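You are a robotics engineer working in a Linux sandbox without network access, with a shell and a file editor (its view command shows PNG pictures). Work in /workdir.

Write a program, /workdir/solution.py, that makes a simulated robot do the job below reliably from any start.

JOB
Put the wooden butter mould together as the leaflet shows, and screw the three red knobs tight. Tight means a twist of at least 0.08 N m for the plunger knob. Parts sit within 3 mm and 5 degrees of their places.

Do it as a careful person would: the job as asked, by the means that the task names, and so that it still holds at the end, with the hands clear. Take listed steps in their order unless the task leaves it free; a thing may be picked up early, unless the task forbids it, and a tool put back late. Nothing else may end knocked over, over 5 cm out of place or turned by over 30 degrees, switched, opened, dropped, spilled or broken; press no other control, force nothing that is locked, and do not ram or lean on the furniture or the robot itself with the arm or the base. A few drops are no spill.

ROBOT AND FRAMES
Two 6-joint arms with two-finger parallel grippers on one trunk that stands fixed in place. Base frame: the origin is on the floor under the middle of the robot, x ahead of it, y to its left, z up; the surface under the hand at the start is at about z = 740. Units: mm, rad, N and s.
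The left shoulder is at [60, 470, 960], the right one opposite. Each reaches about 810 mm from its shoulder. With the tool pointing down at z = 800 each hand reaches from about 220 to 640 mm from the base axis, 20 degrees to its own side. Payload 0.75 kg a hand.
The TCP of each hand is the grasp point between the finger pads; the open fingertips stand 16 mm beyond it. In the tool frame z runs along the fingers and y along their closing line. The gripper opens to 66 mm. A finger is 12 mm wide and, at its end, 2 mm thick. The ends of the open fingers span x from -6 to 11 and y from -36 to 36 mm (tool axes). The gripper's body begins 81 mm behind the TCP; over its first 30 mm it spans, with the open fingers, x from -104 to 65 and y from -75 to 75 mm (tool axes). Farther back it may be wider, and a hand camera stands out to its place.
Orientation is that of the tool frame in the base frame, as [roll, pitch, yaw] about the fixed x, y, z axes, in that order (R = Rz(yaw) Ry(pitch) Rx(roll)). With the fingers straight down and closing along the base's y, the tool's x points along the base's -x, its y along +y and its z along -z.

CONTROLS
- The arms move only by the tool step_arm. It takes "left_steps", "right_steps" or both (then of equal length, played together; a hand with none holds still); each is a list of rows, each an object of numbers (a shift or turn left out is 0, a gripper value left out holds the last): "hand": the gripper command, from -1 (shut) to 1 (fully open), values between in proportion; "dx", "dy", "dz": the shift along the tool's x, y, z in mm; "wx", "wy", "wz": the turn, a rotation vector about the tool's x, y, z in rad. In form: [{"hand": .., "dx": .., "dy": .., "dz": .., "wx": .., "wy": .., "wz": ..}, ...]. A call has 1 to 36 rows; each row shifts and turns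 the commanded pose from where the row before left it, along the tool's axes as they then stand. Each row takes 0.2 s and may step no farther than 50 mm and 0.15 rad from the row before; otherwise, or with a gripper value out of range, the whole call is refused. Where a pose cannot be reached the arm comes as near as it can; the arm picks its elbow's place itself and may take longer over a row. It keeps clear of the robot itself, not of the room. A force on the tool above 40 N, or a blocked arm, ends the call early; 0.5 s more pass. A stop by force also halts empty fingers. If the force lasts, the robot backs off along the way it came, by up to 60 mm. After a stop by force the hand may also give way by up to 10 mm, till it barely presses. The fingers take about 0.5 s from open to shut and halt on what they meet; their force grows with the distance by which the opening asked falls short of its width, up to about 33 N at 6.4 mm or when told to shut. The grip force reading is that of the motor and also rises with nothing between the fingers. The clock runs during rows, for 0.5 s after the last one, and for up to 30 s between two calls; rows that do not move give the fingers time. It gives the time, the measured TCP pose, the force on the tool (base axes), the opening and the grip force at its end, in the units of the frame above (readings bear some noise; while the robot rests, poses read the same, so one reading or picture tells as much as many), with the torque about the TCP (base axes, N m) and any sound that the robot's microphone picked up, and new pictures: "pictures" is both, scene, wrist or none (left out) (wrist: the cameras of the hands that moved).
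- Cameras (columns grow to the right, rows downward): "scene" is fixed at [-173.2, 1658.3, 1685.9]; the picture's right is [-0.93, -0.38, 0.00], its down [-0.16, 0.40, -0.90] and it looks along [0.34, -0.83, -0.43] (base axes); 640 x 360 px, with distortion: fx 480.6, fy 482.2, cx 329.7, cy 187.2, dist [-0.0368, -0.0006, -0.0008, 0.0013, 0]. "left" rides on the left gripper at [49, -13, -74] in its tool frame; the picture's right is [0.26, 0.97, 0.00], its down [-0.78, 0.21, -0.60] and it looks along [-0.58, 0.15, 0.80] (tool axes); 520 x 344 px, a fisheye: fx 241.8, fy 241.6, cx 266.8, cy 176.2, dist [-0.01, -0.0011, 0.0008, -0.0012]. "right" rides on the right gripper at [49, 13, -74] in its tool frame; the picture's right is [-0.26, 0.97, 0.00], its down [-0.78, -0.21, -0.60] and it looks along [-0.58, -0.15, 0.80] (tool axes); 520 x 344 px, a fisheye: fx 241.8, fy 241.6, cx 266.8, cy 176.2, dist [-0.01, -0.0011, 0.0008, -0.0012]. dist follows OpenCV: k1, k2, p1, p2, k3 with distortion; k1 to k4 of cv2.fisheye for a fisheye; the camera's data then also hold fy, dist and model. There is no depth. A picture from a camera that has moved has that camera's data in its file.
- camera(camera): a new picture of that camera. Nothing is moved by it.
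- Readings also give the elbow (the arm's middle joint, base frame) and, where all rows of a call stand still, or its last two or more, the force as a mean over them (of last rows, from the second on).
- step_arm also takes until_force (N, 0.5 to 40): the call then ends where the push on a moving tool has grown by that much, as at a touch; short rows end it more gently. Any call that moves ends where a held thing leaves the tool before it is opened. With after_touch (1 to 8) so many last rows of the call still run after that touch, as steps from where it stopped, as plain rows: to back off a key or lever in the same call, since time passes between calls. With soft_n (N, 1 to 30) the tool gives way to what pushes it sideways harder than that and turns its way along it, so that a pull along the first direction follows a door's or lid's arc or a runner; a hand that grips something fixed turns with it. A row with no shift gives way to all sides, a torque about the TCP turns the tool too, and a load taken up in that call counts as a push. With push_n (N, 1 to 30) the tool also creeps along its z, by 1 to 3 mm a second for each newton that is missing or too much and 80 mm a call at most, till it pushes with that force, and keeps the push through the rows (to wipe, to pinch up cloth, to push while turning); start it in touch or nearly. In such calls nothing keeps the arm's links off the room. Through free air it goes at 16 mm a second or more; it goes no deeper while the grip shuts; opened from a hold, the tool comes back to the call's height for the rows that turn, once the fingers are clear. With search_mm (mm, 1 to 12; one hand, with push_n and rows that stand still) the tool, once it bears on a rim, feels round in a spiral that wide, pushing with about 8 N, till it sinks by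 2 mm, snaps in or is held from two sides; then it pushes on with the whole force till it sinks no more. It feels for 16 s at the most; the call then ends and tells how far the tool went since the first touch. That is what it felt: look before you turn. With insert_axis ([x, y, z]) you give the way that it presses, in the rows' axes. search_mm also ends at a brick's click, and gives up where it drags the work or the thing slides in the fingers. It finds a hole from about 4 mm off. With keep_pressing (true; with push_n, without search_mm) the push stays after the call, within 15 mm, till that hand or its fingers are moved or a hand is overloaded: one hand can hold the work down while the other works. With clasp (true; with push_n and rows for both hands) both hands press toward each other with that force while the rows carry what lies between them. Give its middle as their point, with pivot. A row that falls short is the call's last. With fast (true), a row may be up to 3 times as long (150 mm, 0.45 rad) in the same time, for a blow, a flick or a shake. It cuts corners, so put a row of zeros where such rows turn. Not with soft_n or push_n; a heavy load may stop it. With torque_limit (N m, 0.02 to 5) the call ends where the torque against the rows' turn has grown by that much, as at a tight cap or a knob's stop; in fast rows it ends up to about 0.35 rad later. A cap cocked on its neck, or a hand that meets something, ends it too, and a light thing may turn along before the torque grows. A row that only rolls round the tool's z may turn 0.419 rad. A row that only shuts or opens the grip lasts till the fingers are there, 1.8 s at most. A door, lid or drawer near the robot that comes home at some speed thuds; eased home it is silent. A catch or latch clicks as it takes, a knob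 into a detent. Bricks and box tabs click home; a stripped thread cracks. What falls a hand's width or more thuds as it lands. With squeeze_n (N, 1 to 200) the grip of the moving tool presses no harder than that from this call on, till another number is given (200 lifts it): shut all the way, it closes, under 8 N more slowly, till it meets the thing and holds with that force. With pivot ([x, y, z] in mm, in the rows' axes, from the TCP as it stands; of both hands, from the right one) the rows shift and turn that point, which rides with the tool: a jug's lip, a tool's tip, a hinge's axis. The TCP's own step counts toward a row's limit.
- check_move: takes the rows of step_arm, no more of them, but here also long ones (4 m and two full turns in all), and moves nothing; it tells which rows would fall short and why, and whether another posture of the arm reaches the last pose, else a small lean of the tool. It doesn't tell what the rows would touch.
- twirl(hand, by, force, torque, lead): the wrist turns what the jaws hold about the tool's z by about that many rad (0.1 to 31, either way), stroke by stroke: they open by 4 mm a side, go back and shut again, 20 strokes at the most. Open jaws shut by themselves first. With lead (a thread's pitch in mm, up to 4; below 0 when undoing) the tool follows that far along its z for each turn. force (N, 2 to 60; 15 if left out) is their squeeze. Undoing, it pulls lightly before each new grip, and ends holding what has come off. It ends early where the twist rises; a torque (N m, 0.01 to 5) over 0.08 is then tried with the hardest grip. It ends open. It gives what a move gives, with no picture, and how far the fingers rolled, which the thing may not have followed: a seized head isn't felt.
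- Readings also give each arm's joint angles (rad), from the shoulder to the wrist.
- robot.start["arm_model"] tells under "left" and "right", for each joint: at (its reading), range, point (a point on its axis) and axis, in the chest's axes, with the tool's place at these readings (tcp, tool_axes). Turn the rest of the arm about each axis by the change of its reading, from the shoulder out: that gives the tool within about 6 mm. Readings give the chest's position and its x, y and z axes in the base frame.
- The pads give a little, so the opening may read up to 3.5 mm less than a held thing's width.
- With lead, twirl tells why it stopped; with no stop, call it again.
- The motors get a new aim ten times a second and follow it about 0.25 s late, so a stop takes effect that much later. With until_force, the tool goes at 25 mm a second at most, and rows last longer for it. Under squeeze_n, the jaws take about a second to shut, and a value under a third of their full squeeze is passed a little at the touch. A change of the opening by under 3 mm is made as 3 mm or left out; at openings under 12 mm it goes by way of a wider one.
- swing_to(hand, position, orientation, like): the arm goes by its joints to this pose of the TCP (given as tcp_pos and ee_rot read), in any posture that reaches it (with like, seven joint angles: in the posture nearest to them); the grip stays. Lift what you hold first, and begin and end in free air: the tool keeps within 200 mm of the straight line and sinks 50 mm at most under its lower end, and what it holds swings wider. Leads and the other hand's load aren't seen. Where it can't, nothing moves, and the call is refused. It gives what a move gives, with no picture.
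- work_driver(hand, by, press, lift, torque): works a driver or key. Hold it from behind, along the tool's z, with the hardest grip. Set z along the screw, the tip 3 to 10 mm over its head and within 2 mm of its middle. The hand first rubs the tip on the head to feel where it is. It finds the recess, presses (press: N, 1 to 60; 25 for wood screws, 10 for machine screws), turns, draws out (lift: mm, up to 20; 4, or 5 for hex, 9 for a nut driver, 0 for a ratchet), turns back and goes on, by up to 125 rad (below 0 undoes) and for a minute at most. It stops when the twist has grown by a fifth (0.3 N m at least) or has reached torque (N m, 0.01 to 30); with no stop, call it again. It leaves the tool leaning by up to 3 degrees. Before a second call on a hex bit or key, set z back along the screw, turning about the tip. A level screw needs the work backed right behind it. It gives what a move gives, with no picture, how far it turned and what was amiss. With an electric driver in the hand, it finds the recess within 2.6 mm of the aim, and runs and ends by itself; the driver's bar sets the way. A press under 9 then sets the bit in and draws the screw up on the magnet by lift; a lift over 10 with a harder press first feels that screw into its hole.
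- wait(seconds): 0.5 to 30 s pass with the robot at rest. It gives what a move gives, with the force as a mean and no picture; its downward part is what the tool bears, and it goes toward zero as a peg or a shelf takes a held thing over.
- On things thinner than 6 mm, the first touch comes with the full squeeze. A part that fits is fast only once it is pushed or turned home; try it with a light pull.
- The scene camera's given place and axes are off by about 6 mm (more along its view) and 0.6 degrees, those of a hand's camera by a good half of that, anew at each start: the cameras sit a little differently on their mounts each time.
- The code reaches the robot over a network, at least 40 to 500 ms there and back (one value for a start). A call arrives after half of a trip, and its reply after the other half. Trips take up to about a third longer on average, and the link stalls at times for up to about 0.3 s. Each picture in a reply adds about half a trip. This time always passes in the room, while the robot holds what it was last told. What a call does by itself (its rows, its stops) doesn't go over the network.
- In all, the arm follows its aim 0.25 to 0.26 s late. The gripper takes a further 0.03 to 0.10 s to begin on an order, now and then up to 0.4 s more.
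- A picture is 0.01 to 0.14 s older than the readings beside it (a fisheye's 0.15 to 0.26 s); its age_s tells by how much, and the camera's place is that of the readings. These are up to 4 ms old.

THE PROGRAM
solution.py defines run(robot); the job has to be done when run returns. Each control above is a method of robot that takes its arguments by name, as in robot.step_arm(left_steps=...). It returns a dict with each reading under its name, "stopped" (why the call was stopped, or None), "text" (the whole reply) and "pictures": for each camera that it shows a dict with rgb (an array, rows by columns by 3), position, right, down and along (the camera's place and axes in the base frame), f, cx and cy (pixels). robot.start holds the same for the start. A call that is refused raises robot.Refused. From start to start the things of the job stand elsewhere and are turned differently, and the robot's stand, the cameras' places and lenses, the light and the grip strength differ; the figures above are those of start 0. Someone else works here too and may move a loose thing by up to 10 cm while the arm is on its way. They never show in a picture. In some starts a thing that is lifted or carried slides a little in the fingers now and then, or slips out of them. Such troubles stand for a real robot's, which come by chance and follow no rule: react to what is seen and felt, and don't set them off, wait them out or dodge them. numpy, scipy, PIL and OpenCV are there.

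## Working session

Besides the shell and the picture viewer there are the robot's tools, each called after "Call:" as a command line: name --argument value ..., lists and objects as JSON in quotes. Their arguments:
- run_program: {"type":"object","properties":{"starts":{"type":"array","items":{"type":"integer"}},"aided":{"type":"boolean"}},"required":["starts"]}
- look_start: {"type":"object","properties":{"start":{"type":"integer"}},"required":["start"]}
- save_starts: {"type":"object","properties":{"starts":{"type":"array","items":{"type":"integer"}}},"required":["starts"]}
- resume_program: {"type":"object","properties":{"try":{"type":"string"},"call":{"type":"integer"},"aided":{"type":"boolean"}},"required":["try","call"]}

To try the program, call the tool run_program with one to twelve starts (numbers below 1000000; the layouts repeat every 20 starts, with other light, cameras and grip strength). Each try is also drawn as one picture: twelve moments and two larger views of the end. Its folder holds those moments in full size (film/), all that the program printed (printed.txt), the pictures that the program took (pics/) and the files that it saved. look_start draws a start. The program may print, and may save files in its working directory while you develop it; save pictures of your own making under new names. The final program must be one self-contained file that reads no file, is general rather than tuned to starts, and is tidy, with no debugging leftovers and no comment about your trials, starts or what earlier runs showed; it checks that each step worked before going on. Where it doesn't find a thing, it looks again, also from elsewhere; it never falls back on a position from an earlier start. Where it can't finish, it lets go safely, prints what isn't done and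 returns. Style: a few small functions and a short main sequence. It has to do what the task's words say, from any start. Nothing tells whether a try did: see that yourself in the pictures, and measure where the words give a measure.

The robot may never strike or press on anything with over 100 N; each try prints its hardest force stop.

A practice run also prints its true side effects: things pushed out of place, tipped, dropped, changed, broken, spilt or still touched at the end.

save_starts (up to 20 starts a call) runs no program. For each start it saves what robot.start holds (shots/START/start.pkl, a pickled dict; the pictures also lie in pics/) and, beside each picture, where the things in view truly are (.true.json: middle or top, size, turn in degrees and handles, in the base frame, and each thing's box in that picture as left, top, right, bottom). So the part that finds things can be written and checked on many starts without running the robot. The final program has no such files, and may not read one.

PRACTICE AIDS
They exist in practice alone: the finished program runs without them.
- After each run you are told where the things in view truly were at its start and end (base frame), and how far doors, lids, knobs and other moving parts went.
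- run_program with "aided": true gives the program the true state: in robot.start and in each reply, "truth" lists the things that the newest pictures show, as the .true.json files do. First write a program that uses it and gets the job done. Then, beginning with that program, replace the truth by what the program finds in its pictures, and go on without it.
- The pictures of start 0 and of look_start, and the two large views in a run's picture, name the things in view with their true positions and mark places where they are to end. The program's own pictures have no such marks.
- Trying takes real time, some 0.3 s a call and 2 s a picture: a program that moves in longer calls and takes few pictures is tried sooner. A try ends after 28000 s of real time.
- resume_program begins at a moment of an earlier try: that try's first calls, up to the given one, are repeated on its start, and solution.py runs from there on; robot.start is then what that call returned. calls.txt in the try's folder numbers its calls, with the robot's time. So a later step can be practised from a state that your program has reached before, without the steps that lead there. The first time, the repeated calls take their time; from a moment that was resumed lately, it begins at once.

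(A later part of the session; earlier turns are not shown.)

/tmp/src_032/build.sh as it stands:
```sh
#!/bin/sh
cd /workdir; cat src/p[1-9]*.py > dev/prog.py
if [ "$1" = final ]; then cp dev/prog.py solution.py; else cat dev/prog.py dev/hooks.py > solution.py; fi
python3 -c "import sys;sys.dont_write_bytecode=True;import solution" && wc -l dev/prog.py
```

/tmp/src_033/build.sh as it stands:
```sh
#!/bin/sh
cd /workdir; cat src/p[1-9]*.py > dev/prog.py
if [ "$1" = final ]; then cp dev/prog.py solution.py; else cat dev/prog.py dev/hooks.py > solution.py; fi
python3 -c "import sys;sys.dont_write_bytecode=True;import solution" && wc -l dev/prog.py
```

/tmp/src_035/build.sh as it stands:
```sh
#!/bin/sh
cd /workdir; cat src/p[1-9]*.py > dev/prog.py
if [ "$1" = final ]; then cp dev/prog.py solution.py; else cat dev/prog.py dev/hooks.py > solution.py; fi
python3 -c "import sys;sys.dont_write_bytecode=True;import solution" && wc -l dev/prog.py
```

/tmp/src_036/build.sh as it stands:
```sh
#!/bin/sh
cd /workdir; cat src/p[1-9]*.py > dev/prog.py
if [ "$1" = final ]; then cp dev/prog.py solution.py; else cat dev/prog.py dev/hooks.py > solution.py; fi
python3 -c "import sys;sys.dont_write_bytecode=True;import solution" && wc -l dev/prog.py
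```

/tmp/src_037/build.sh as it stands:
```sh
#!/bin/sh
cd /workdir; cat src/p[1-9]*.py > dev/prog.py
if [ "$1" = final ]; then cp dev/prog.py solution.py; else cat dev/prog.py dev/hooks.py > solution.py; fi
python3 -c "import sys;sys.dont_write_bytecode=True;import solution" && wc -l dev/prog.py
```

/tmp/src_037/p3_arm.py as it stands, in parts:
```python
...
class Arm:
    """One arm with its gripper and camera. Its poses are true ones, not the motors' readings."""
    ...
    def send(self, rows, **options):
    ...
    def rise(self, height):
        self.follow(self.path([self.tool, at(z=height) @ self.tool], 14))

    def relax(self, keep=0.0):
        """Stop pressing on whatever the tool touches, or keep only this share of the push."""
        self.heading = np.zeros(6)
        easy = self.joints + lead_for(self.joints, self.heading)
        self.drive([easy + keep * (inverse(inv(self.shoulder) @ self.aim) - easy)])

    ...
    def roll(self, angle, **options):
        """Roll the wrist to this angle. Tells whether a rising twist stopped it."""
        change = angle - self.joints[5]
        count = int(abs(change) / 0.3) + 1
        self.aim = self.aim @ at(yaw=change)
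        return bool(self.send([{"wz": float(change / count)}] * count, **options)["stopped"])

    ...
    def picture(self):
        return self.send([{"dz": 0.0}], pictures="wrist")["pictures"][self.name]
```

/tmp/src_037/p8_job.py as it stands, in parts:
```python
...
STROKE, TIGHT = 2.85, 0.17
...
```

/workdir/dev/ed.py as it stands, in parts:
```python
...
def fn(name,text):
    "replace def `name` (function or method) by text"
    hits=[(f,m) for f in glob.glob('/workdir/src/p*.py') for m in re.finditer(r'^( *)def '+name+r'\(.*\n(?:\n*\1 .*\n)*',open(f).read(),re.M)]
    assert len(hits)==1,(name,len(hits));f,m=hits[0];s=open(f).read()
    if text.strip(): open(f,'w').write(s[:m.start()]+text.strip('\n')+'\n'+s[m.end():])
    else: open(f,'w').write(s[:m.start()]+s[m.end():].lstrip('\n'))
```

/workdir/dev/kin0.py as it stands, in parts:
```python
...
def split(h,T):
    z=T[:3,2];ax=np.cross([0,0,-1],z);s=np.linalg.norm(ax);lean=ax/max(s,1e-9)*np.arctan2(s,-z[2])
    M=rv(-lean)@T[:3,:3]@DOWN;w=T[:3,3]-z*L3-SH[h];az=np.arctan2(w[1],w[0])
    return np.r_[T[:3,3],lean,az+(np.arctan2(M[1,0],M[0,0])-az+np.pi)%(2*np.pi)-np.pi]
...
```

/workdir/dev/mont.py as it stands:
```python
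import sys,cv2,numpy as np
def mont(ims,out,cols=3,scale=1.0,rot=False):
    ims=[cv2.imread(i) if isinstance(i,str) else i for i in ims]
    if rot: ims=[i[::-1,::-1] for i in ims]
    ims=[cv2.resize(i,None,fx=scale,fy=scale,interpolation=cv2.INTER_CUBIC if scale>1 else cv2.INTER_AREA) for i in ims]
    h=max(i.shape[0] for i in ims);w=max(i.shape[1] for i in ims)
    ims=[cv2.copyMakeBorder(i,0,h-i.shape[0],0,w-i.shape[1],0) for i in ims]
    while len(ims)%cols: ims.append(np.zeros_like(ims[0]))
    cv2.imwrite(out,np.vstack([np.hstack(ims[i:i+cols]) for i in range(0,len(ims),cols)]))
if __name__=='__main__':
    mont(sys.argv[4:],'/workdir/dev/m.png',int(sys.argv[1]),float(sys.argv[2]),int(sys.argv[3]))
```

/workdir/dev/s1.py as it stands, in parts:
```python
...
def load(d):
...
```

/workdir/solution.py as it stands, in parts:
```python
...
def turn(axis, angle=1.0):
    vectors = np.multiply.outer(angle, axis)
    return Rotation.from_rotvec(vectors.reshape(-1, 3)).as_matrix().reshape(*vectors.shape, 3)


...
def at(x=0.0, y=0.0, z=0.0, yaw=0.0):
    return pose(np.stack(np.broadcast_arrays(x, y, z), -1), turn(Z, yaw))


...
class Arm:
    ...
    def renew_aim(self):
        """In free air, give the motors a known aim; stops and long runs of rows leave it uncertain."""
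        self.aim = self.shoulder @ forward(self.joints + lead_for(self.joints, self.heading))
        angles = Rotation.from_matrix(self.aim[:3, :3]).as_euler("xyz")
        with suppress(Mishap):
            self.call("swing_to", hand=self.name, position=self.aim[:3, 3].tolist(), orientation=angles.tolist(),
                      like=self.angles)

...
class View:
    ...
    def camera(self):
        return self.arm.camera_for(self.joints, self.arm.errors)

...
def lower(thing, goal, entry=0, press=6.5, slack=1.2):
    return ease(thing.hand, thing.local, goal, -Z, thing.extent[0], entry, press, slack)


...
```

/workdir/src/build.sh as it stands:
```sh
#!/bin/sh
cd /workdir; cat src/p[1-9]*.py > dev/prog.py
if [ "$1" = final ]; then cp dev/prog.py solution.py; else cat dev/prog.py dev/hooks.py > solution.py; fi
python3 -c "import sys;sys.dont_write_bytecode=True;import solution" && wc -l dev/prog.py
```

```bash
cd /workdir; cat > dev/br.py <<'E'
import pickle,sys,glob,numpy as np
from multiprocessing import Pool
def one(f):
    L=pickle.load(open(f,'rb'));out=[]
    for i,(n,k,r) in enumerate(L):
        if k.get('torque_limit')==0.07:
            a='right' if 'right_steps' in k else 'left'
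            p=L[i-1][2]
            out.append((f.split('/')[1],i,a,round(r['time']-p['time'],1),bool(r['stopped']),round(p[a+'_joint angles'][6],2),round(r[a+'_joint angles'][6]-p[a+'_joint angles'][6],2),p[a+'_ft_torque'][2],r[a+'_ft_torque'][2],p[a+'_ft_force'][2],round(r[a+'_tcp_pos'][2]-p[a+'_tcp_pos'][2],1)))
    return out
fs=sorted(f for r in sys.argv[1:] for f in glob.glob(f'runs/{r}_start*/log.pkl'))
with Pool(4) as p: R=[x for o in p.map(one,fs) for x in o]
pickle.dump(R,open('/tmp/br.pkl','wb'))
c=[x for x in R if x[4]]
print(len(R),len(c))
print('roll at stop',np.percentile([x[6] for x in c],[0,2,5,10,25,50,75,90,100]))
print('dur',np.percentile([x[3] for x in c],[0,5,25,50,75,95,100]))
for j,x in enumerate(R):
    if not x[4] or abs(x[6])>0.8 or (j and not R[j-1][4]): print(x)
E
python3 dev/br.py 028 029 030 031 032 033 035 036 | head -70
```

```text
162 102
roll at stop [-0.98   -0.7166 -0.4185 -0.236  -0.16   -0.14   -0.12   -0.081   0.28  ]
dur [1.  1.  1.1 1.1 1.2 1.4 1.9]
('032_start24', 896, 'right', 1.7, False, -0.1, -1.19, 0.01, -0.12, 5.8, -0.1)
('032_start24', 913, 'right', 1.0, True, -0.12, -0.1, 0.03, 0.07, 7.0, -0.1)
('032_start51', 1066, 'right', 2.0, False, -0.18, -1.19, 0.0, 0.01, 5.3, -0.2)
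('032_start51', 1086, 'right', 1.3, True, -0.18, -0.39, 0.04, 0.0, 8.7, -0.1)
('032_start53', 833, 'right', 2.1, False, -0.04, -1.19, -0.03, 0.01, 8.8, 0.3)
('032_start53', 853, 'right', 1.1, True, -0.05, -0.13, -0.03, -0.02, 4.0, -0.3)
('032_start53', 993, 'right', 2.5, False, 0.08, -1.19, 0.0, 0.0, 7.2, 0.0)
('032_start53', 1009, 'right', 1.2, True, 0.09, -0.09, -0.02, -0.01, 9.7, 0.2)
('032_start54', 727, 'right', 1.8, False, 0.0, -1.19, 0.0, -0.04, 1.9, 0.4)
('032_start54', 739, 'right', 1.4, True, 0.01, -0.2, 0.01, 0.05, -2.2, 0.0)
('032_start54', 895, 'right', 1.8, False, -0.04, -1.19, -0.05, -0.06, 7.1, -0.5)
('032_start54', 920, 'right', 1.2, True, -0.01, -0.02, -0.12, 0.01, 4.6, -0.3)
('032_start54', 1092, 'right', 2.0, False, -0.16, -1.19, 0.02, -0.07, 1.7, -0.2)
('032_start54', 1109, 'right', 1.3, True, -0.16, -0.12, 0.02, 0.02, 6.3, -0.3)
('032_start56', 1109, 'right', 2.0, False, -0.09, -1.19, 0.02, 0.02, 1.3, 0.0)
('032_start56', 1124, 'right', 1.9, False, -0.11, -1.2, 0.03, 0.01, 5.6, 0.4)
('032_start56', 1139, 'right', 1.6, False, -0.09, -1.19, 0.05, 0.03, 8.2, 0.3)
('032_start56', 1235, 'right', 1.1, True, 0.18, -0.13, 0.02, 0.03, 4.5, 0.0)
('032_start57', 1127, 'right', 2.1, False, -0.08, -1.19, -0.02, -0.03, 7.4, -0.2)
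('032_start57', 1147, 'right', 1.2, True, -0.09, -0.18, 0.01, 0.03, 5.4, -0.1)
('032_start58', 858, 'right', 1.6, False, -0.13, -1.19, -0.01, -0.06, 5.4, -0.2)
('032_start58', 873, 'right', 2.0, False, -0.15, -1.19, 0.01, -0.04, 7.6, 0.3)
('032_start58', 894, 'right', 1.0, True, -0.18, -0.1, -0.01, 0.03, 5.2, -0.1)
('032_start58', 1187, 'right', 1.9, False, -0.04, -1.19, -0.02, 0.01, 1.5, 0.1)
('032_start58', 1209, 'right', 1.9, False, -0.04, -1.19, 0.02, 0.01, 0.6, 0.6)
('032_start58', 1228, 'right', 1.9, False, -0.04, -1.19, 0.02, -0.02, 6.8, -0.1)
('032_start58', 1247, 'right', 1.6, False, -0.05, -1.19, 0.02, -0.02, 3.6, 0.5)
('032_start58', 1266, 'right', 2.0, False, -0.05, -1.19, 0.03, -0.02, 5.4, 0.2)
('032_start58', 1291, 'right', 1.6, False, -0.06, -1.19, 0.01, -0.03, 9.2, 0.0)
('032_start58', 1387, 'right', 1.0, True, -0.04, -0.13, 0.02, 0.05, 5.0, -0.3)
('032_start60', 884, 'right', 1.6, False, -0.11, -1.19, 0.02, -0.05, 4.6, -0.1)
('032_start60', 909, 'right', 1.7, False, -0.12, -1.19, 0.04, 0.05, 0.2, 0.0)
('032_start60', 1000, 'right', 1.6, False, 0.16, -1.19, 0.0, 0.04, 2.5, -0.3)
('032_start60', 1016, 'right', 1.0, True, 0.17, -0.15, 0.03, -0.02, 4.5, -0.2)
('032_start60', 1339, 'right', 1.6, False, 0.17, -1.19, 0.03, 0.0, -0.1, 0.0)
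('032_start60', 1360, 'right', 1.2, True, 0.17, -0.24, 0.05, 0.01, 2.5, 0.1)
('032_start61', 1049, 'right', 1.9, True, 0.02, -0.94, 0.01, 0.03, 2.1, -0.8)
('033_start62', 733, 'right', 2.0, False, -0.43, -1.19, 0.04, -0.03, 2.0, 0.5)
('033_start62', 754, 'right', 1.0, True, -0.44, -0.1, 0.0, 0.07, 6.3, 0.1)
('033_start62', 1094, 'right', 1.6, False, -0.02, -1.19, 0.02, 0.01, 6.3, 0.5)
('033_start62', 1110, 'right', 1.5, False, -0.01, -1.2, 0.02, -0.01, 9.0, 0.4)
('033_start62', 1208, 'right', 1.0, True, -0.01, -0.14, 0.01, 0.01, 8.0, -0.4)
('033_start63', 880, 'right', 1.6, False, 0.07, -1.19, 0.0, 0.01, 6.2, 0.6)
('033_start63', 898, 'right', 1.7, False, 0.07, -1.19, 0.02, -0.02, 6.5, -0.4)
('033_start63', 990, 'right', 1.6, False, -0.24, -1.19, 0.01, -0.01, 6.0, 0.1)
('033_start63', 1137, 'right', 1.1, True, -0.2, -0.07, -0.02, 0.03, 8.8, 0.1)
('033_start63', 1330, 'right', 1.7, False, 0.0, -1.19, -0.01, -0.01, 6.7, 0.2)
('033_start63', 1353, 'right', 1.1, True, 0.02, -0.08, 0.02, 0.01, 9.2, -0.1)
('033_start64', 878, 'right', 1.6, False, 0.18, -1.19, 0.0, -0.02, 5.1, 0.2)
('033_start64', 890, 'right', 1.6, False, 0.18, -1.19, -0.02, -0.02, 7.5, 0.0)
('033_start64', 994, 'right', 1.6, False, 0.17, -1.19, 0.03, 0.01, 1.6, 0.1)
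('033_start64', 1009, 'right', 1.6, False, 0.18, -1.19, 0.01, -0.02, 4.9, -0.1)
('033_start64', 1022, 'right', 1.1, True, 0.17, -0.15, -0.01, 0.06, 2.4, 0.1)
('033_start65', 1010, 'right', 1.6, False, -0.09, -1.19, 0.01, 0.01, 2.2, 0.2)
('033_start65', 1026, 'right', 1.1, True, -0.08, -0.14, 0.01, 0.04, 4.8, -0.1)
('033_start66', 733, 'right', 2.0, False, 0.47, -1.19, 0.0, -0.02, 6.0, -0.2)
('033_start66', 754, 'right', 1.7, False, 0.47, -1.19, 0.01, -0.03, 2.4, -0.1)
('033_start66', 771, 'right', 1.0, True, 0.48, -0.11, -0.02, 0.0, 5.5, -0.2)
('033_start68', 1151, 'left', 1.6, False, -0.02, 1.19, 0.03, -0.08, 3.0, -0.1)
('033_start68', 1172, 'left', 1.1, True, -0.02, 0.18, 0.02, 0.0, 3.8, 0.0)
('033_start69', 1099, 'right', 1.7, False, -0.02, -1.2, 0.0, -0.01, 1.5, 0.2)
('033_start69', 1119, 'right', 1.7, False, -0.03, -1.19, -0.01, 0.06, 2.4, -0.2)
('033_start69', 1135, 'right', 1.7, False, -0.03, -1.19, -0.02, 0.0, 3.6, 0.1)
('033_start69', 1159, 'right', 1.2, True, -0.02, -0.14, 0.0, 0.04, 5.3, 0.1)
('033_start69', 1299, 'right', 1.7, False, -0.17, -1.19, 0.0, -0.02, 6.3, 0.6)
('033_start69', 1314, 'right', 1.2, True, -0.21, -0.1, 0.04, -0.01, 9.3, 0.0)
('033_start911', 2303, 'right', 2.4, False, 0.09, -1.2, 0.02, -0.04, 6.3, -0.1)
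```

```bash
cd /workdir; cat src/p1_geometry.py src/p2_shapes.py src/p3_arm.py > solution.py; cat >> solution.py <<'E'

def run(robot):
    arm = Arm(robot, "right", -1) if "right" in (robot.start.get("pictures") or {}) else None
    if arm is None:
        r = robot.camera(camera="right"); robot.start["pictures"] = r["pictures"]; arm = Arm(robot, "right", -1)
    def say(tag, *a): print(tag, *a, arm.joints.round(3), arm.reading[:3, 3].round(1), arm.bearing, arm.twist)
    say("start", robot.start["stopped"])
    for i in range(4):
        arm.send([{"dz": -5.0}]); say("up")
    arm.picture()
    say("back", arm.roll(arm.joints[5] - 0.7, torque_limit=0.07))
    arm.picture()
    say("fwd", arm.roll(arm.joints[5] + 0.7))
    say("back", arm.roll(arm.joints[5] - 1.4, torque_limit=0.07))
    arm.picture()
E
```

```text
(no output)
```

Call:
resume_program --try "037_start118" --call 840

```text
start 118: the program ran to its end; ended at 1067 s after 11 calls; force stops 0; side effects: mould knob2 is still touched; picture: runs/038_start118/film.png
truly, at the start (base frame, mm): mould base middle [511.0, 47.0, 751.0], turned -91.0 degrees; mould side middle [503.0, 376.0, 776.0], turned -92.0 degrees; mould side middle [545.0, 375.0, 776.0], turned -92.0 degrees; mould divider middle [539.0, -187.0, 772.0], turned -99.0 degrees; mould divider middle [582.0, -194.0, 772.0], turned -99.0 degrees; mould end middle [626.0, -200.0, 788.0], turned -99.0 degrees; mould end middle [669.0, -207.0, 788.0], turned -99.0 degrees; butter plunger middle [622.0, 464.0, 785.0], turned 80.0 degrees; butter plunger middle [245.0, 135.0, 785.0], turned -69.0 degrees; butter plunger middle [332.0, 65.0, 785.0], turned -55.0 degrees; mould yoke middle [659.0, 133.0, 746.0],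 turned -82.0 degrees; plunger knob middle [437.0, -451.0, 753.0], turned -74.0 degrees; plunger knob middle [322.0, -36.0, 753.0], turned -175.0 degrees; plunger knob middle [468.0, -188.0, 753.0], turned 110.0 degrees; short draining rack middle [604.0, -197.0, 750.0], turned -99.0 degrees; long draining rack middle [524.0, 375.0, 750.0], turned -92.0 degrees
truly, at the end (base frame, mm): mould base middle [295.0, -46.0, 751.0], turned -85.0 degrees; mould side middle [326.0, -44.0, 784.0], turned -85.0 degrees; mould side middle [263.0, -50.0, 784.0], turned -85.0 degrees; mould divider middle [297.0, -77.0, 788.0], turned -175.0 degrees; mould divider middle [292.0, -16.0, 787.0], turned -175.0 degrees; mould end middle [302.0, -139.0, 804.0], turned -175.0 degrees; mould end middle [287.0, 46.0, 803.0], turned 5.0 degrees; butter plunger middle [294.0, -47.0, 808.0], turned 5.0 degrees; butter plunger middle [289.0, 14.0, 808.0], turned -85.0 degrees; butter plunger middle [300.0, -108.0, 808.0], turned -83.0 degrees; mould yoke middle [295.0, -47.0, 832.0], turned -85.0 degrees; plunger knob middle [437.0, -451.0, 753.0], turned -74.0 degrees; plunger knob middle [300.0, -110.0, 870.0], turned -88.0 degrees; plunger knob middle [468.0, -188.0, 753.0], turned 110.0 degrees; short draining rack middle [604.0, -197.0, 750.0], turned -99.0 degrees; long draining rack middle [523.0, 376.0, 750.0], turned -92.0 degrees
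start None [ 0.983  0.391  1.677 -0.003  1.068 -1.079] [ 301.2 -109.   871.7] 3.1 -0.01
up [ 0.984  0.391  1.677 -0.007  1.077 -1.089] [ 300.4 -110.6  871.7] -2.4 -0.01
up [ 0.984  0.391  1.672 -0.007  1.089 -1.089] [ 300.1 -111.2  873.1] -4.2 -0.02
up [ 0.983  0.391  1.667 -0.007  1.101 -1.089] [ 300.  -112.   874.4] -4.9 -0.01
up [ 0.983  0.391  1.658 -0.009  1.115 -1.089] [ 300.5 -112.   876.8] -5.8 0.0
back True [ 0.979  0.391  1.656 -0.005  1.121 -1.267] [ 301.  -113.   877.4] -1.0 0.0
fwd False [ 0.983  0.391  1.656 -0.005  1.121 -0.56 ] [ 299.6 -112.1  877.4] 0.5 0.02
back False [ 0.981  0.391  1.656 -0.005  1.115 -1.951] [ 301.  -111.5  877.3] -1.0 0.01
```

```bash
cd /workdir; ls runs/038_start118/pics | sort -n | tail -12; tail -14 runs/038_start118/calls.txt; python3 dev/mont.py 2 1.4 1 $(ls runs/038_start118/pics/*right.png | sort -t/ -k4 -n | tail -4)
```

```text
896_right.json
896_right.png
901_right.json
901_right.png
904_right.json
904_right.png
907_right.json
907_right.png
838 1053.0 s step_arm
839 1053.8 s step_arm
840 1055.8 s step_arm
841 1055.9 s camera
842 1056.8 s step_arm
843 1057.7 s step_arm
844 1058.5 s step_arm
845 1059.3 s step_arm
846 1060.1 s step_arm
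847 1061.3 s step_arm
848 1062.2 s step_arm
849 1063.5 s step_arm
850 1065.8 s step_arm
851 1066.6 s step_arm
```

View /workdir/dev/m.png

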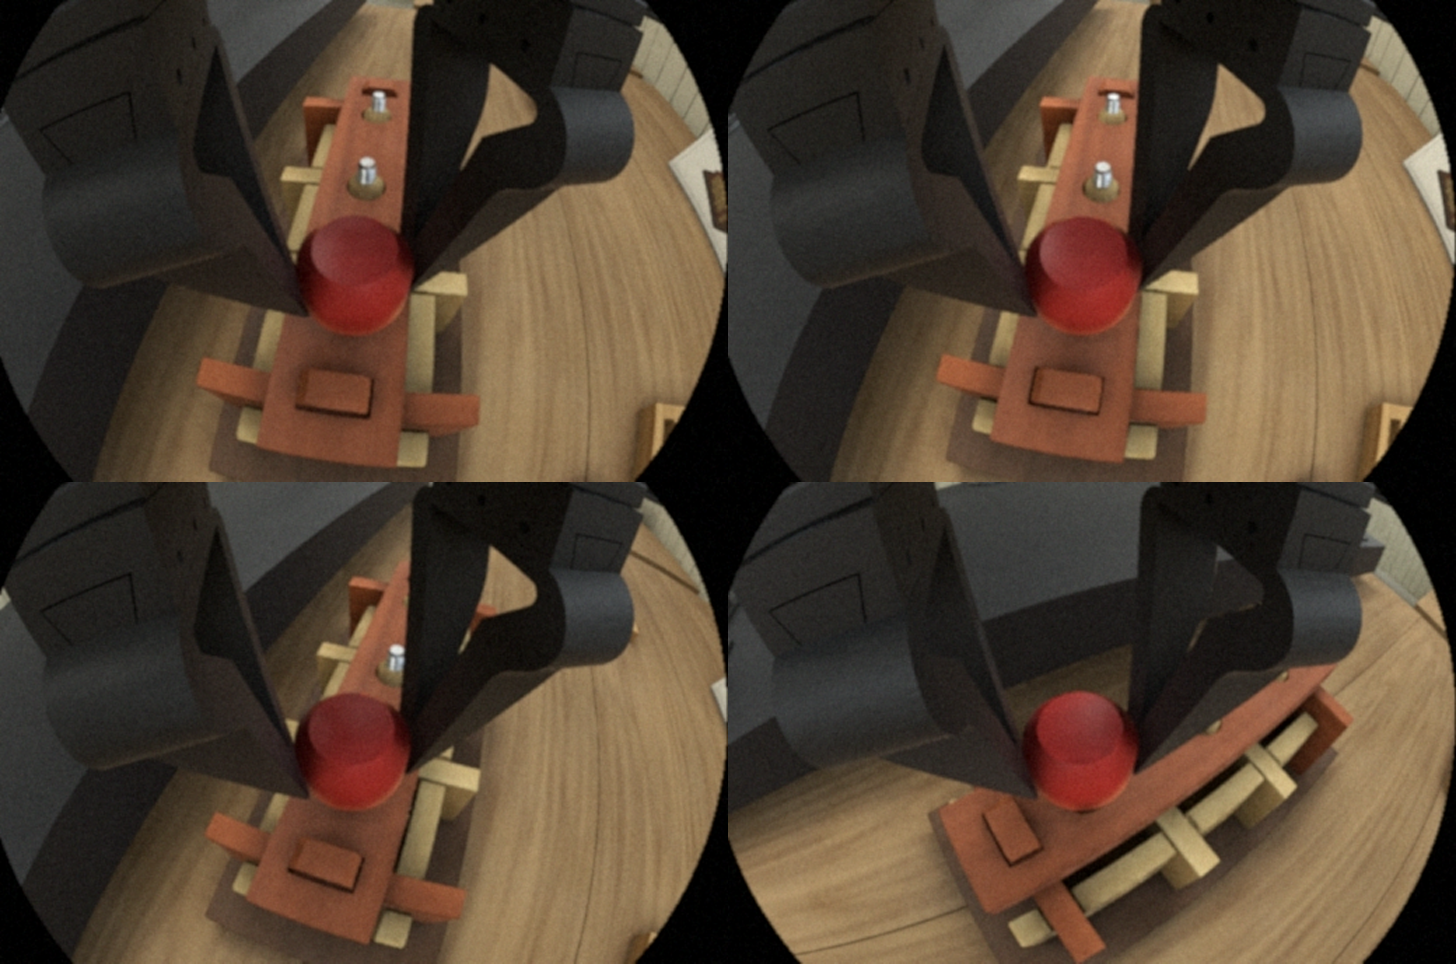

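```bash
cd /workdir; cat src/p1_geometry.py src/p2_shapes.py src/p3_arm.py > /tmp/head.py; cp /tmp/head.py solution.py; cat >> solution.py <<'E'

def run(robot):
    r = robot.camera(camera="right"); robot.start["pictures"] = r["pictures"]; arm = Arm(robot, "right", -1)
    def say(tag, *a): print(tag, *a, arm.joints.round(3), arm.reading[:3, 3].round(1), arm.bearing, arm.twist)
    for i in range(4):
        arm.send([{"dz": -5.0}])
    arm.picture()
    say("back", arm.roll(arm.joints[5] - 0.7, torque_limit=0.07))
    say("back", arm.roll(arm.joints[5] - 0.7, torque_limit=0.07))
    arm.relax()
    arm.rise(10); say("up")
E
```

```text
(no output)
```

Call:
resume_program --try "037_start118" --call 840

```text
start 118: the program ran to its end; ended at 1065 s after 10 calls; force stops 0; side effects: mould knob2 is still touched; picture: runs/039_start118/film.png
truly, at the start (base frame, mm): mould base middle [511.0, 47.0, 751.0], turned -91.0 degrees; mould side middle [503.0, 376.0, 776.0], turned -92.0 degrees; mould side middle [545.0, 375.0, 776.0], turned -92.0 degrees; mould divider middle [539.0, -187.0, 772.0], turned -99.0 degrees; mould divider middle [582.0, -194.0, 772.0], turned -99.0 degrees; mould end middle [626.0, -200.0, 788.0], turned -99.0 degrees; mould end middle [669.0, -207.0, 788.0], turned -99.0 degrees; butter plunger middle [622.0, 464.0, 785.0], turned 80.0 degrees; butter plunger middle [245.0, 135.0, 785.0], turned -69.0 degrees; butter plunger middle [332.0, 65.0, 785.0], turned -55.0 degrees; mould yoke middle [659.0, 133.0, 746.0], turned -82.0 degrees; plunger knob middle [437.0, -451.0, 753.0], turned -74.0 degrees; plunger knob middle [322.0, -36.0, 753.0], turned -175.0 degrees; plunger knob middle [468.0, -188.0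, 753.0], turned 110.0 degrees; short draining rack middle [604.0, -197.0, 750.0], turned -99.0 degrees; long draining rack middle [524.0, 375.0, 750.0], turned -92.0 degrees
truly, at the end (base frame, mm): mould base middle [295.0, -46.0, 751.0], turned -85.0 degrees; mould side middle [326.0, -45.0, 784.0], turned -85.0 degrees; mould side middle [263.0, -50.0, 784.0], turned -85.0 degrees; mould divider middle [297.0, -78.0, 787.0], turned -175.0 degrees; mould divider middle [292.0, -17.0, 787.0], turned -175.0 degrees; mould end middle [302.0, -140.0, 803.0], turned -175.0 degrees; mould end middle [287.0, 46.0, 803.0], turned 5.0 degrees; butter plunger middle [295.0, -47.0, 808.0], turned 5.0 degrees; butter plunger middle [289.0, 14.0, 808.0], turned -85.0 degrees; butter plunger middle [299.0, -108.0, 808.0], turned -86.0 degrees; mould yoke middle [294.0, -47.0, 832.0], turned -85.0 degrees; plunger knob middle [437.0, -451.0, 753.0], turned -74.0 degrees; plunger knob middle [302.0, -110.0, 914.0], turned -44.0 degrees; plunger knob middle [468.0, -188.0, 753.0], turned 110.0 degrees; long draining rack middle [523.0, 376.0, 750.0], turned -92.0 degrees; short draining rack middle [604.0, -197.0, 750.0], turned -99.0 degrees
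back False [ 0.983  0.391  1.658 -0.009  1.122 -1.785] [ 299.7 -113.2  876.9] -3.8 -0.01
back False [ 0.983  0.391  1.658 -0.009  1.122 -2.485] [ 299.7 -113.2  876.9] -3.0 0.05
up [ 0.983  0.332  1.59  -0.009  1.246 -2.512] [ 300.1 -112.7  921.2] -4.6 0.02
```

```bash
cd /workdir; cp /tmp/head.py solution.py; cat >> solution.py <<'E'

def run(robot):
    print("nothing")
E
```

```text
(no output)
```

Call:
resume_program --try "037_start118" --call 865

```text
start 118: the program ran to its end; ended at 1082 s after 0 calls; force stops 0; side effects: mould knob2 is still touched; picture: runs/040_start118/film.png
truly, at the start (base frame, mm): mould base middle [511.0, 47.0, 751.0], turned -91.0 degrees; mould side middle [503.0, 376.0, 776.0], turned -92.0 degrees; mould side middle [545.0, 375.0, 776.0], turned -92.0 degrees; mould divider middle [539.0, -187.0, 772.0], turned -99.0 degrees; mould divider middle [582.0, -194.0, 772.0], turned -99.0 degrees; mould end middle [626.0, -200.0, 788.0], turned -99.0 degrees; mould end middle [669.0, -207.0, 788.0], turned -99.0 degrees; butter plunger middle [622.0, 464.0, 785.0], turned 80.0 degrees; butter plunger middle [245.0, 135.0, 785.0], turned -69.0 degrees; butter plunger middle [332.0, 65.0, 785.0], turned -55.0 degrees; mould yoke middle [659.0, 133.0, 746.0], turned -82.0 degrees; plunger knob middle [437.0, -451.0, 753.0], turned -74.0 degrees; plunger knob middle [322.0, -36.0, 753.0], turned -175.0 degrees; plunger knob middle [468.0, -188.0, 753.0], turned 110.0 degrees; short draining rack middle [604.0, -197.0, 750.0], turned -99.0 degrees; long draining rack middle [524.0, 375.0, 750.0], turned -92.0 degrees
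truly, at the end (base frame, mm): mould base middle [295.0, -46.0, 751.0], turned -85.0 degrees; mould side middle [325.0, -43.0, 784.0], turned -85.0 degrees; mould side middle [264.0, -48.0, 784.0], turned -85.0 degrees; mould divider middle [297.0, -76.0, 788.0], turned -176.0 degrees; mould divider middle [292.0, -15.0, 788.0], turned -175.0 degrees; mould end middle [302.0, -139.0, 804.0], turned -175.0 degrees; mould end middle [287.0, 47.0, 804.0], turned 5.0 degrees; butter plunger middle [294.0, -46.0, 808.0], turned 5.0 degrees; butter plunger middle [289.0, 15.0, 808.0], turned -85.0 degrees; butter plunger middle [300.0, -106.0, 827.0], turned -86.0 degrees; mould yoke middle [294.0, -45.0, 832.0], turned -85.0 degrees; plunger knob middle [437.0, -451.0, 753.0], turned -74.0 degrees; plunger knob middle [299.0, -106.0, 882.0], turned -128.0 degrees; plunger knob middle [468.0, -188.0, 753.0], turned 110.0 degrees; long draining rack middle [523.0, 376.0, 750.0], turned -92.0 degrees; short draining rack middle [604.0, -197.0, 750.0], turned -99.0 degrees
nothing
```

```bash
cd /workdir; cp /tmp/head.py solution.py; cat >> solution.py <<'E'

def run(robot):
    r = robot.camera(camera="right"); robot.start["pictures"] = r["pictures"]; arm = Arm(robot, "right", -1)
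    def say(tag, *a):
        r = robot.camera(camera="scene")
        T = [(t.get("name", "")[-4:], t.get("middle"), t.get("turn", t.get("turn_deg"))) for t in r["truth"] if t.get("middle") and abs(t["middle"][1] + 107) < 9 and t["middle"][0] < 330]
        print(tag, *a, arm.joints[5].round(3), arm.reading[:3, 3].round(1), arm.bearing, arm.twist, T)
    say("start")
    for i in range(3):
        say("back", arm.roll(arm.joints[5] - 0.6, torque_limit=0.07))
E
```

```text
(no output)
```

Call:
resume_program --try "037_start118" --call 865 --aided true

```text
start 118: the program ran to its end; ended at 1086 s after 8 calls; force stops 0; side effects: mould knob2 is still touched; picture: runs/041_start118/film.png
truly, at the start (base frame, mm): mould base middle [511.0, 47.0, 751.0], turned -91.0 degrees; mould side middle [503.0, 376.0, 776.0], turned -92.0 degrees; mould side middle [545.0, 375.0, 776.0], turned -92.0 degrees; mould divider middle [539.0, -187.0, 772.0], turned -99.0 degrees; mould divider middle [582.0, -194.0, 772.0], turned -99.0 degrees; mould end middle [626.0, -200.0, 788.0], turned -99.0 degrees; mould end middle [669.0, -207.0, 788.0], turned -99.0 degrees; butter plunger middle [622.0, 464.0, 785.0], turned 80.0 degrees; butter plunger middle [245.0, 135.0, 785.0], turned -69.0 degrees; butter plunger middle [332.0, 65.0, 785.0], turned -55.0 degrees; mould yoke middle [659.0, 133.0, 746.0], turned -82.0 degrees; plunger knob middle [437.0, -451.0, 753.0], turned -74.0 degrees; plunger knob middle [322.0, -36.0, 753.0], turned -175.0 degrees; plunger knob middle [468.0, -188.0, 753.0], turned 110.0 degrees; short draining rack middle [604.0, -197.0, 750.0], turned -99.0 degrees; long draining rack middle [524.0, 375.0, 750.0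], turned -92.0 degrees
truly, at the end (base frame, mm): mould base middle [295.0, -46.0, 751.0], turned -85.0 degrees; mould side middle [325.0, -43.0, 784.0], turned -85.0 degrees; mould side middle [264.0, -48.0, 784.0], turned -85.0 degrees; mould divider middle [297.0, -76.0, 787.0], turned -175.0 degrees; mould divider middle [292.0, -15.0, 788.0], turned -175.0 degrees; mould end middle [302.0, -139.0, 803.0], turned -175.0 degrees; mould end middle [287.0, 46.0, 803.0], turned 5.0 degrees; butter plunger middle [294.0, -46.0, 808.0], turned 5.0 degrees; butter plunger middle [289.0, 15.0, 808.0], turned -85.0 degrees; butter plunger middle [300.0, -109.0, 808.0], turned -85.0 degrees; mould yoke middle [294.0, -47.0, 832.0], turned -85.0 degrees; plunger knob middle [437.0, -451.0, 753.0], turned -74.0 degrees; plunger knob middle [301.0, -102.0, 886.0], turned -26.0 degrees; plunger knob middle [468.0, -188.0, 753.0], turned 110.0 degrees; long draining rack middle [523.0, 376.0, 750.0], turned -92.0 degrees; short draining rack middle [604.0, -197.0, 750.0], turned -99.0 degrees
start -1.079 [ 299.6 -106.   887.7] -5.2 0.0 []
back False -1.667 [ 300.4 -104.6  891.4] -4.7 -0.02 []
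back False -2.264 [ 300.7 -104.2  892.3] -4.6 0.01 []
back False -2.862 [ 300.4 -104.4  892.3] -3.5 -0.02 []
```

```bash
cd /workdir/src; PYTHONPATH=../dev python3 - <<'E'
from ed import *
fn('takes_thread', '''def lift_off(arm):
    """Lift a knob off its stud and turn it farther back, in case the thread has caught without being felt."""
    undone = max(arm.joints[5] - 0.9, -STROKE)
    for _ in range(3):
        arm.rise(7)
        if not arm.roll(undone, torque_limit=0.07):
            break


def takes_thread(knob, goal, seat, attempt):
    """Whether a knob, pressed lightly onto its stud, resists a turn back. If so, it gets its first turn."""
    arm = knob.hand
    if lower(knob, goal, seat.entry, 5.5, 0.5) < 11.5:
        arm.relax(0.5)
        if arm.roll(arm.joints[5] - 1.2, torque_limit=0.07):
            arm.relax()
            arm.roll(STROKE, torque_limit=0.15)
            knob.local = inv(arm.tool) @ at(z=7) @ goal
            return True
    lift_off(arm)
    return False
''')
E
cd ..; diff /tmp/src_037/p8_job.py src/p8_job.py; src/build.sh final; cat >> solution.py <<'E'

def run(robot):
    r = robot.camera(camera="right"); robot.start["pictures"] = r["pictures"]; arm = Arm(robot, "right", -1)
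    def say(tag, *a): print(tag, *a, arm.joints[5].round(3), arm.reading[:3, 3].round(1), arm.bearing, arm.twist)
    say("start"); arm.renew_aim(); say("aim")
    roll = arm.roll
    arm.roll = lambda *a, **k: (say("before"), r := roll(*a, **k), say("after", r))[1]
    lift_off(arm)
    arm.rise(12); arm.roll(0.1)
E
```

```text
86a87,95
> def lift_off(arm):
>     """Lift a knob off its stud and turn it farther back, in case the thread has caught without being felt."""
>     undone = max(arm.joints[5] - 0.9, -STROKE)
>     for _ in range(3):
>         arm.rise(7)
>         if not arm.roll(undone, torque_limit=0.07):
>             break
> 
> 
90,97c99,107
<     if lower(knob, goal, seat.entry, 5.5, 0.5) > 11.5:
<         return False
<     arm.relax(0.5)
<     if caught := arm.roll(arm.joints[5] - 1.2, torque_limit=0.07):
<         arm.relax()
<         arm.roll(STROKE, torque_limit=0.15)
<         knob.local = inv(arm.tool) @ at(z=7) @ goal
<     return caught
---
>     if lower(knob, goal, seat.entry, 5.5, 0.5) < 11.5:
>         arm.relax(0.5)
>         if arm.roll(arm.joints[5] - 1.2, torque_limit=0.07):
>             arm.relax()
>             arm.roll(STROKE, torque_limit=0.15)
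>             knob.local = inv(arm.tool) @ at(z=7) @ goal
>             return True
>     lift_off(arm)
>     return False
1849 dev/prog.py
```

Call:
resume_program --try "037_start118" --call 864

```text
start 118: the program ran to its end; ended at 1087 s after 6 calls; force stops 0; side effects: mould knob2 is still touched; picture: runs/042_start118/film.png
truly, at the start (base frame, mm): mould base middle [511.0, 47.0, 751.0], turned -91.0 degrees; mould side middle [503.0, 376.0, 776.0], turned -92.0 degrees; mould side middle [545.0, 375.0, 776.0], turned -92.0 degrees; mould divider middle [539.0, -187.0, 772.0], turned -99.0 degrees; mould divider middle [582.0, -194.0, 772.0], turned -99.0 degrees; mould end middle [626.0, -200.0, 788.0], turned -99.0 degrees; mould end middle [669.0, -207.0, 788.0], turned -99.0 degrees; butter plunger middle [622.0, 464.0, 785.0], turned 80.0 degrees; butter plunger middle [245.0, 135.0, 785.0], turned -69.0 degrees; butter plunger middle [332.0, 65.0, 785.0], turned -55.0 degrees; mould yoke middle [659.0, 133.0, 746.0], turned -82.0 degrees; plunger knob middle [437.0, -451.0, 753.0], turned -74.0 degrees; plunger knob middle [322.0, -36.0, 753.0], turned -175.0 degrees; plunger knob middle [468.0, -188.0, 753.0], turned 110.0 degrees; short draining rack middle [604.0, -197.0, 750.0], turned -99.0 degrees; long draining rack middle [524.0, 375.0, 750.0], turned -92.0 degrees
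truly, at the end (base frame, mm): mould base middle [295.0, -46.0, 751.0], turned -85.0 degrees; mould side middle [325.0, -43.0, 784.0], turned -85.0 degrees; mould side middle [264.0, -48.0, 784.0], turned -85.0 degrees; mould divider middle [297.0, -76.0, 788.0], turned -175.0 degrees; mould divider middle [292.0, -15.0, 788.0], turned -175.0 degrees; mould end middle [302.0, -139.0, 803.0], turned -175.0 degrees; mould end middle [287.0, 46.0, 804.0], turned 5.0 degrees; butter plunger middle [294.0, -46.0, 808.0], turned 5.0 degrees; butter plunger middle [300.0, -107.0, 808.0], turned -85.0 degrees; mould yoke middle [294.0, -46.0, 832.0], turned -85.0 degrees; plunger knob middle [437.0, -451.0, 753.0], turned -74.0 degrees; plunger knob middle [298.0, -104.0, 884.0], turned 165.0 degrees; plunger knob middle [468.0, -188.0, 753.0], turned 110.0 degrees; long draining rack middle [523.0, 376.0, 750.0], turned -92.0 degrees; short draining rack middle [604.0, -197.0, 750.0], turned -99.0 degrees
start -1.075 [ 299.6 -105.5  869.1] 6.9 -0.03
aim -1.079 [ 299.5 -106.   869. ] -1.0 -0.05
before -1.079 [ 299.6 -105.9  873.7] -4.5 -0.03
after False -1.97 [ 300.1 -105.1  876.6] -4.2 0.0
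before -1.969 [ 300.5 -105.1  887.6] -4.3 0.02
after False 0.084 [ 300.6 -104.4  889.6] -3.4 0.02
```

```bash
cd /workdir; src/build.sh; rm -rf /tmp/src_043; cp -r src /tmp/src_043; df -h . | tail -1
```

```text
1849 dev/prog.py
/dev/vda        252G   14G   68G  17% /
```

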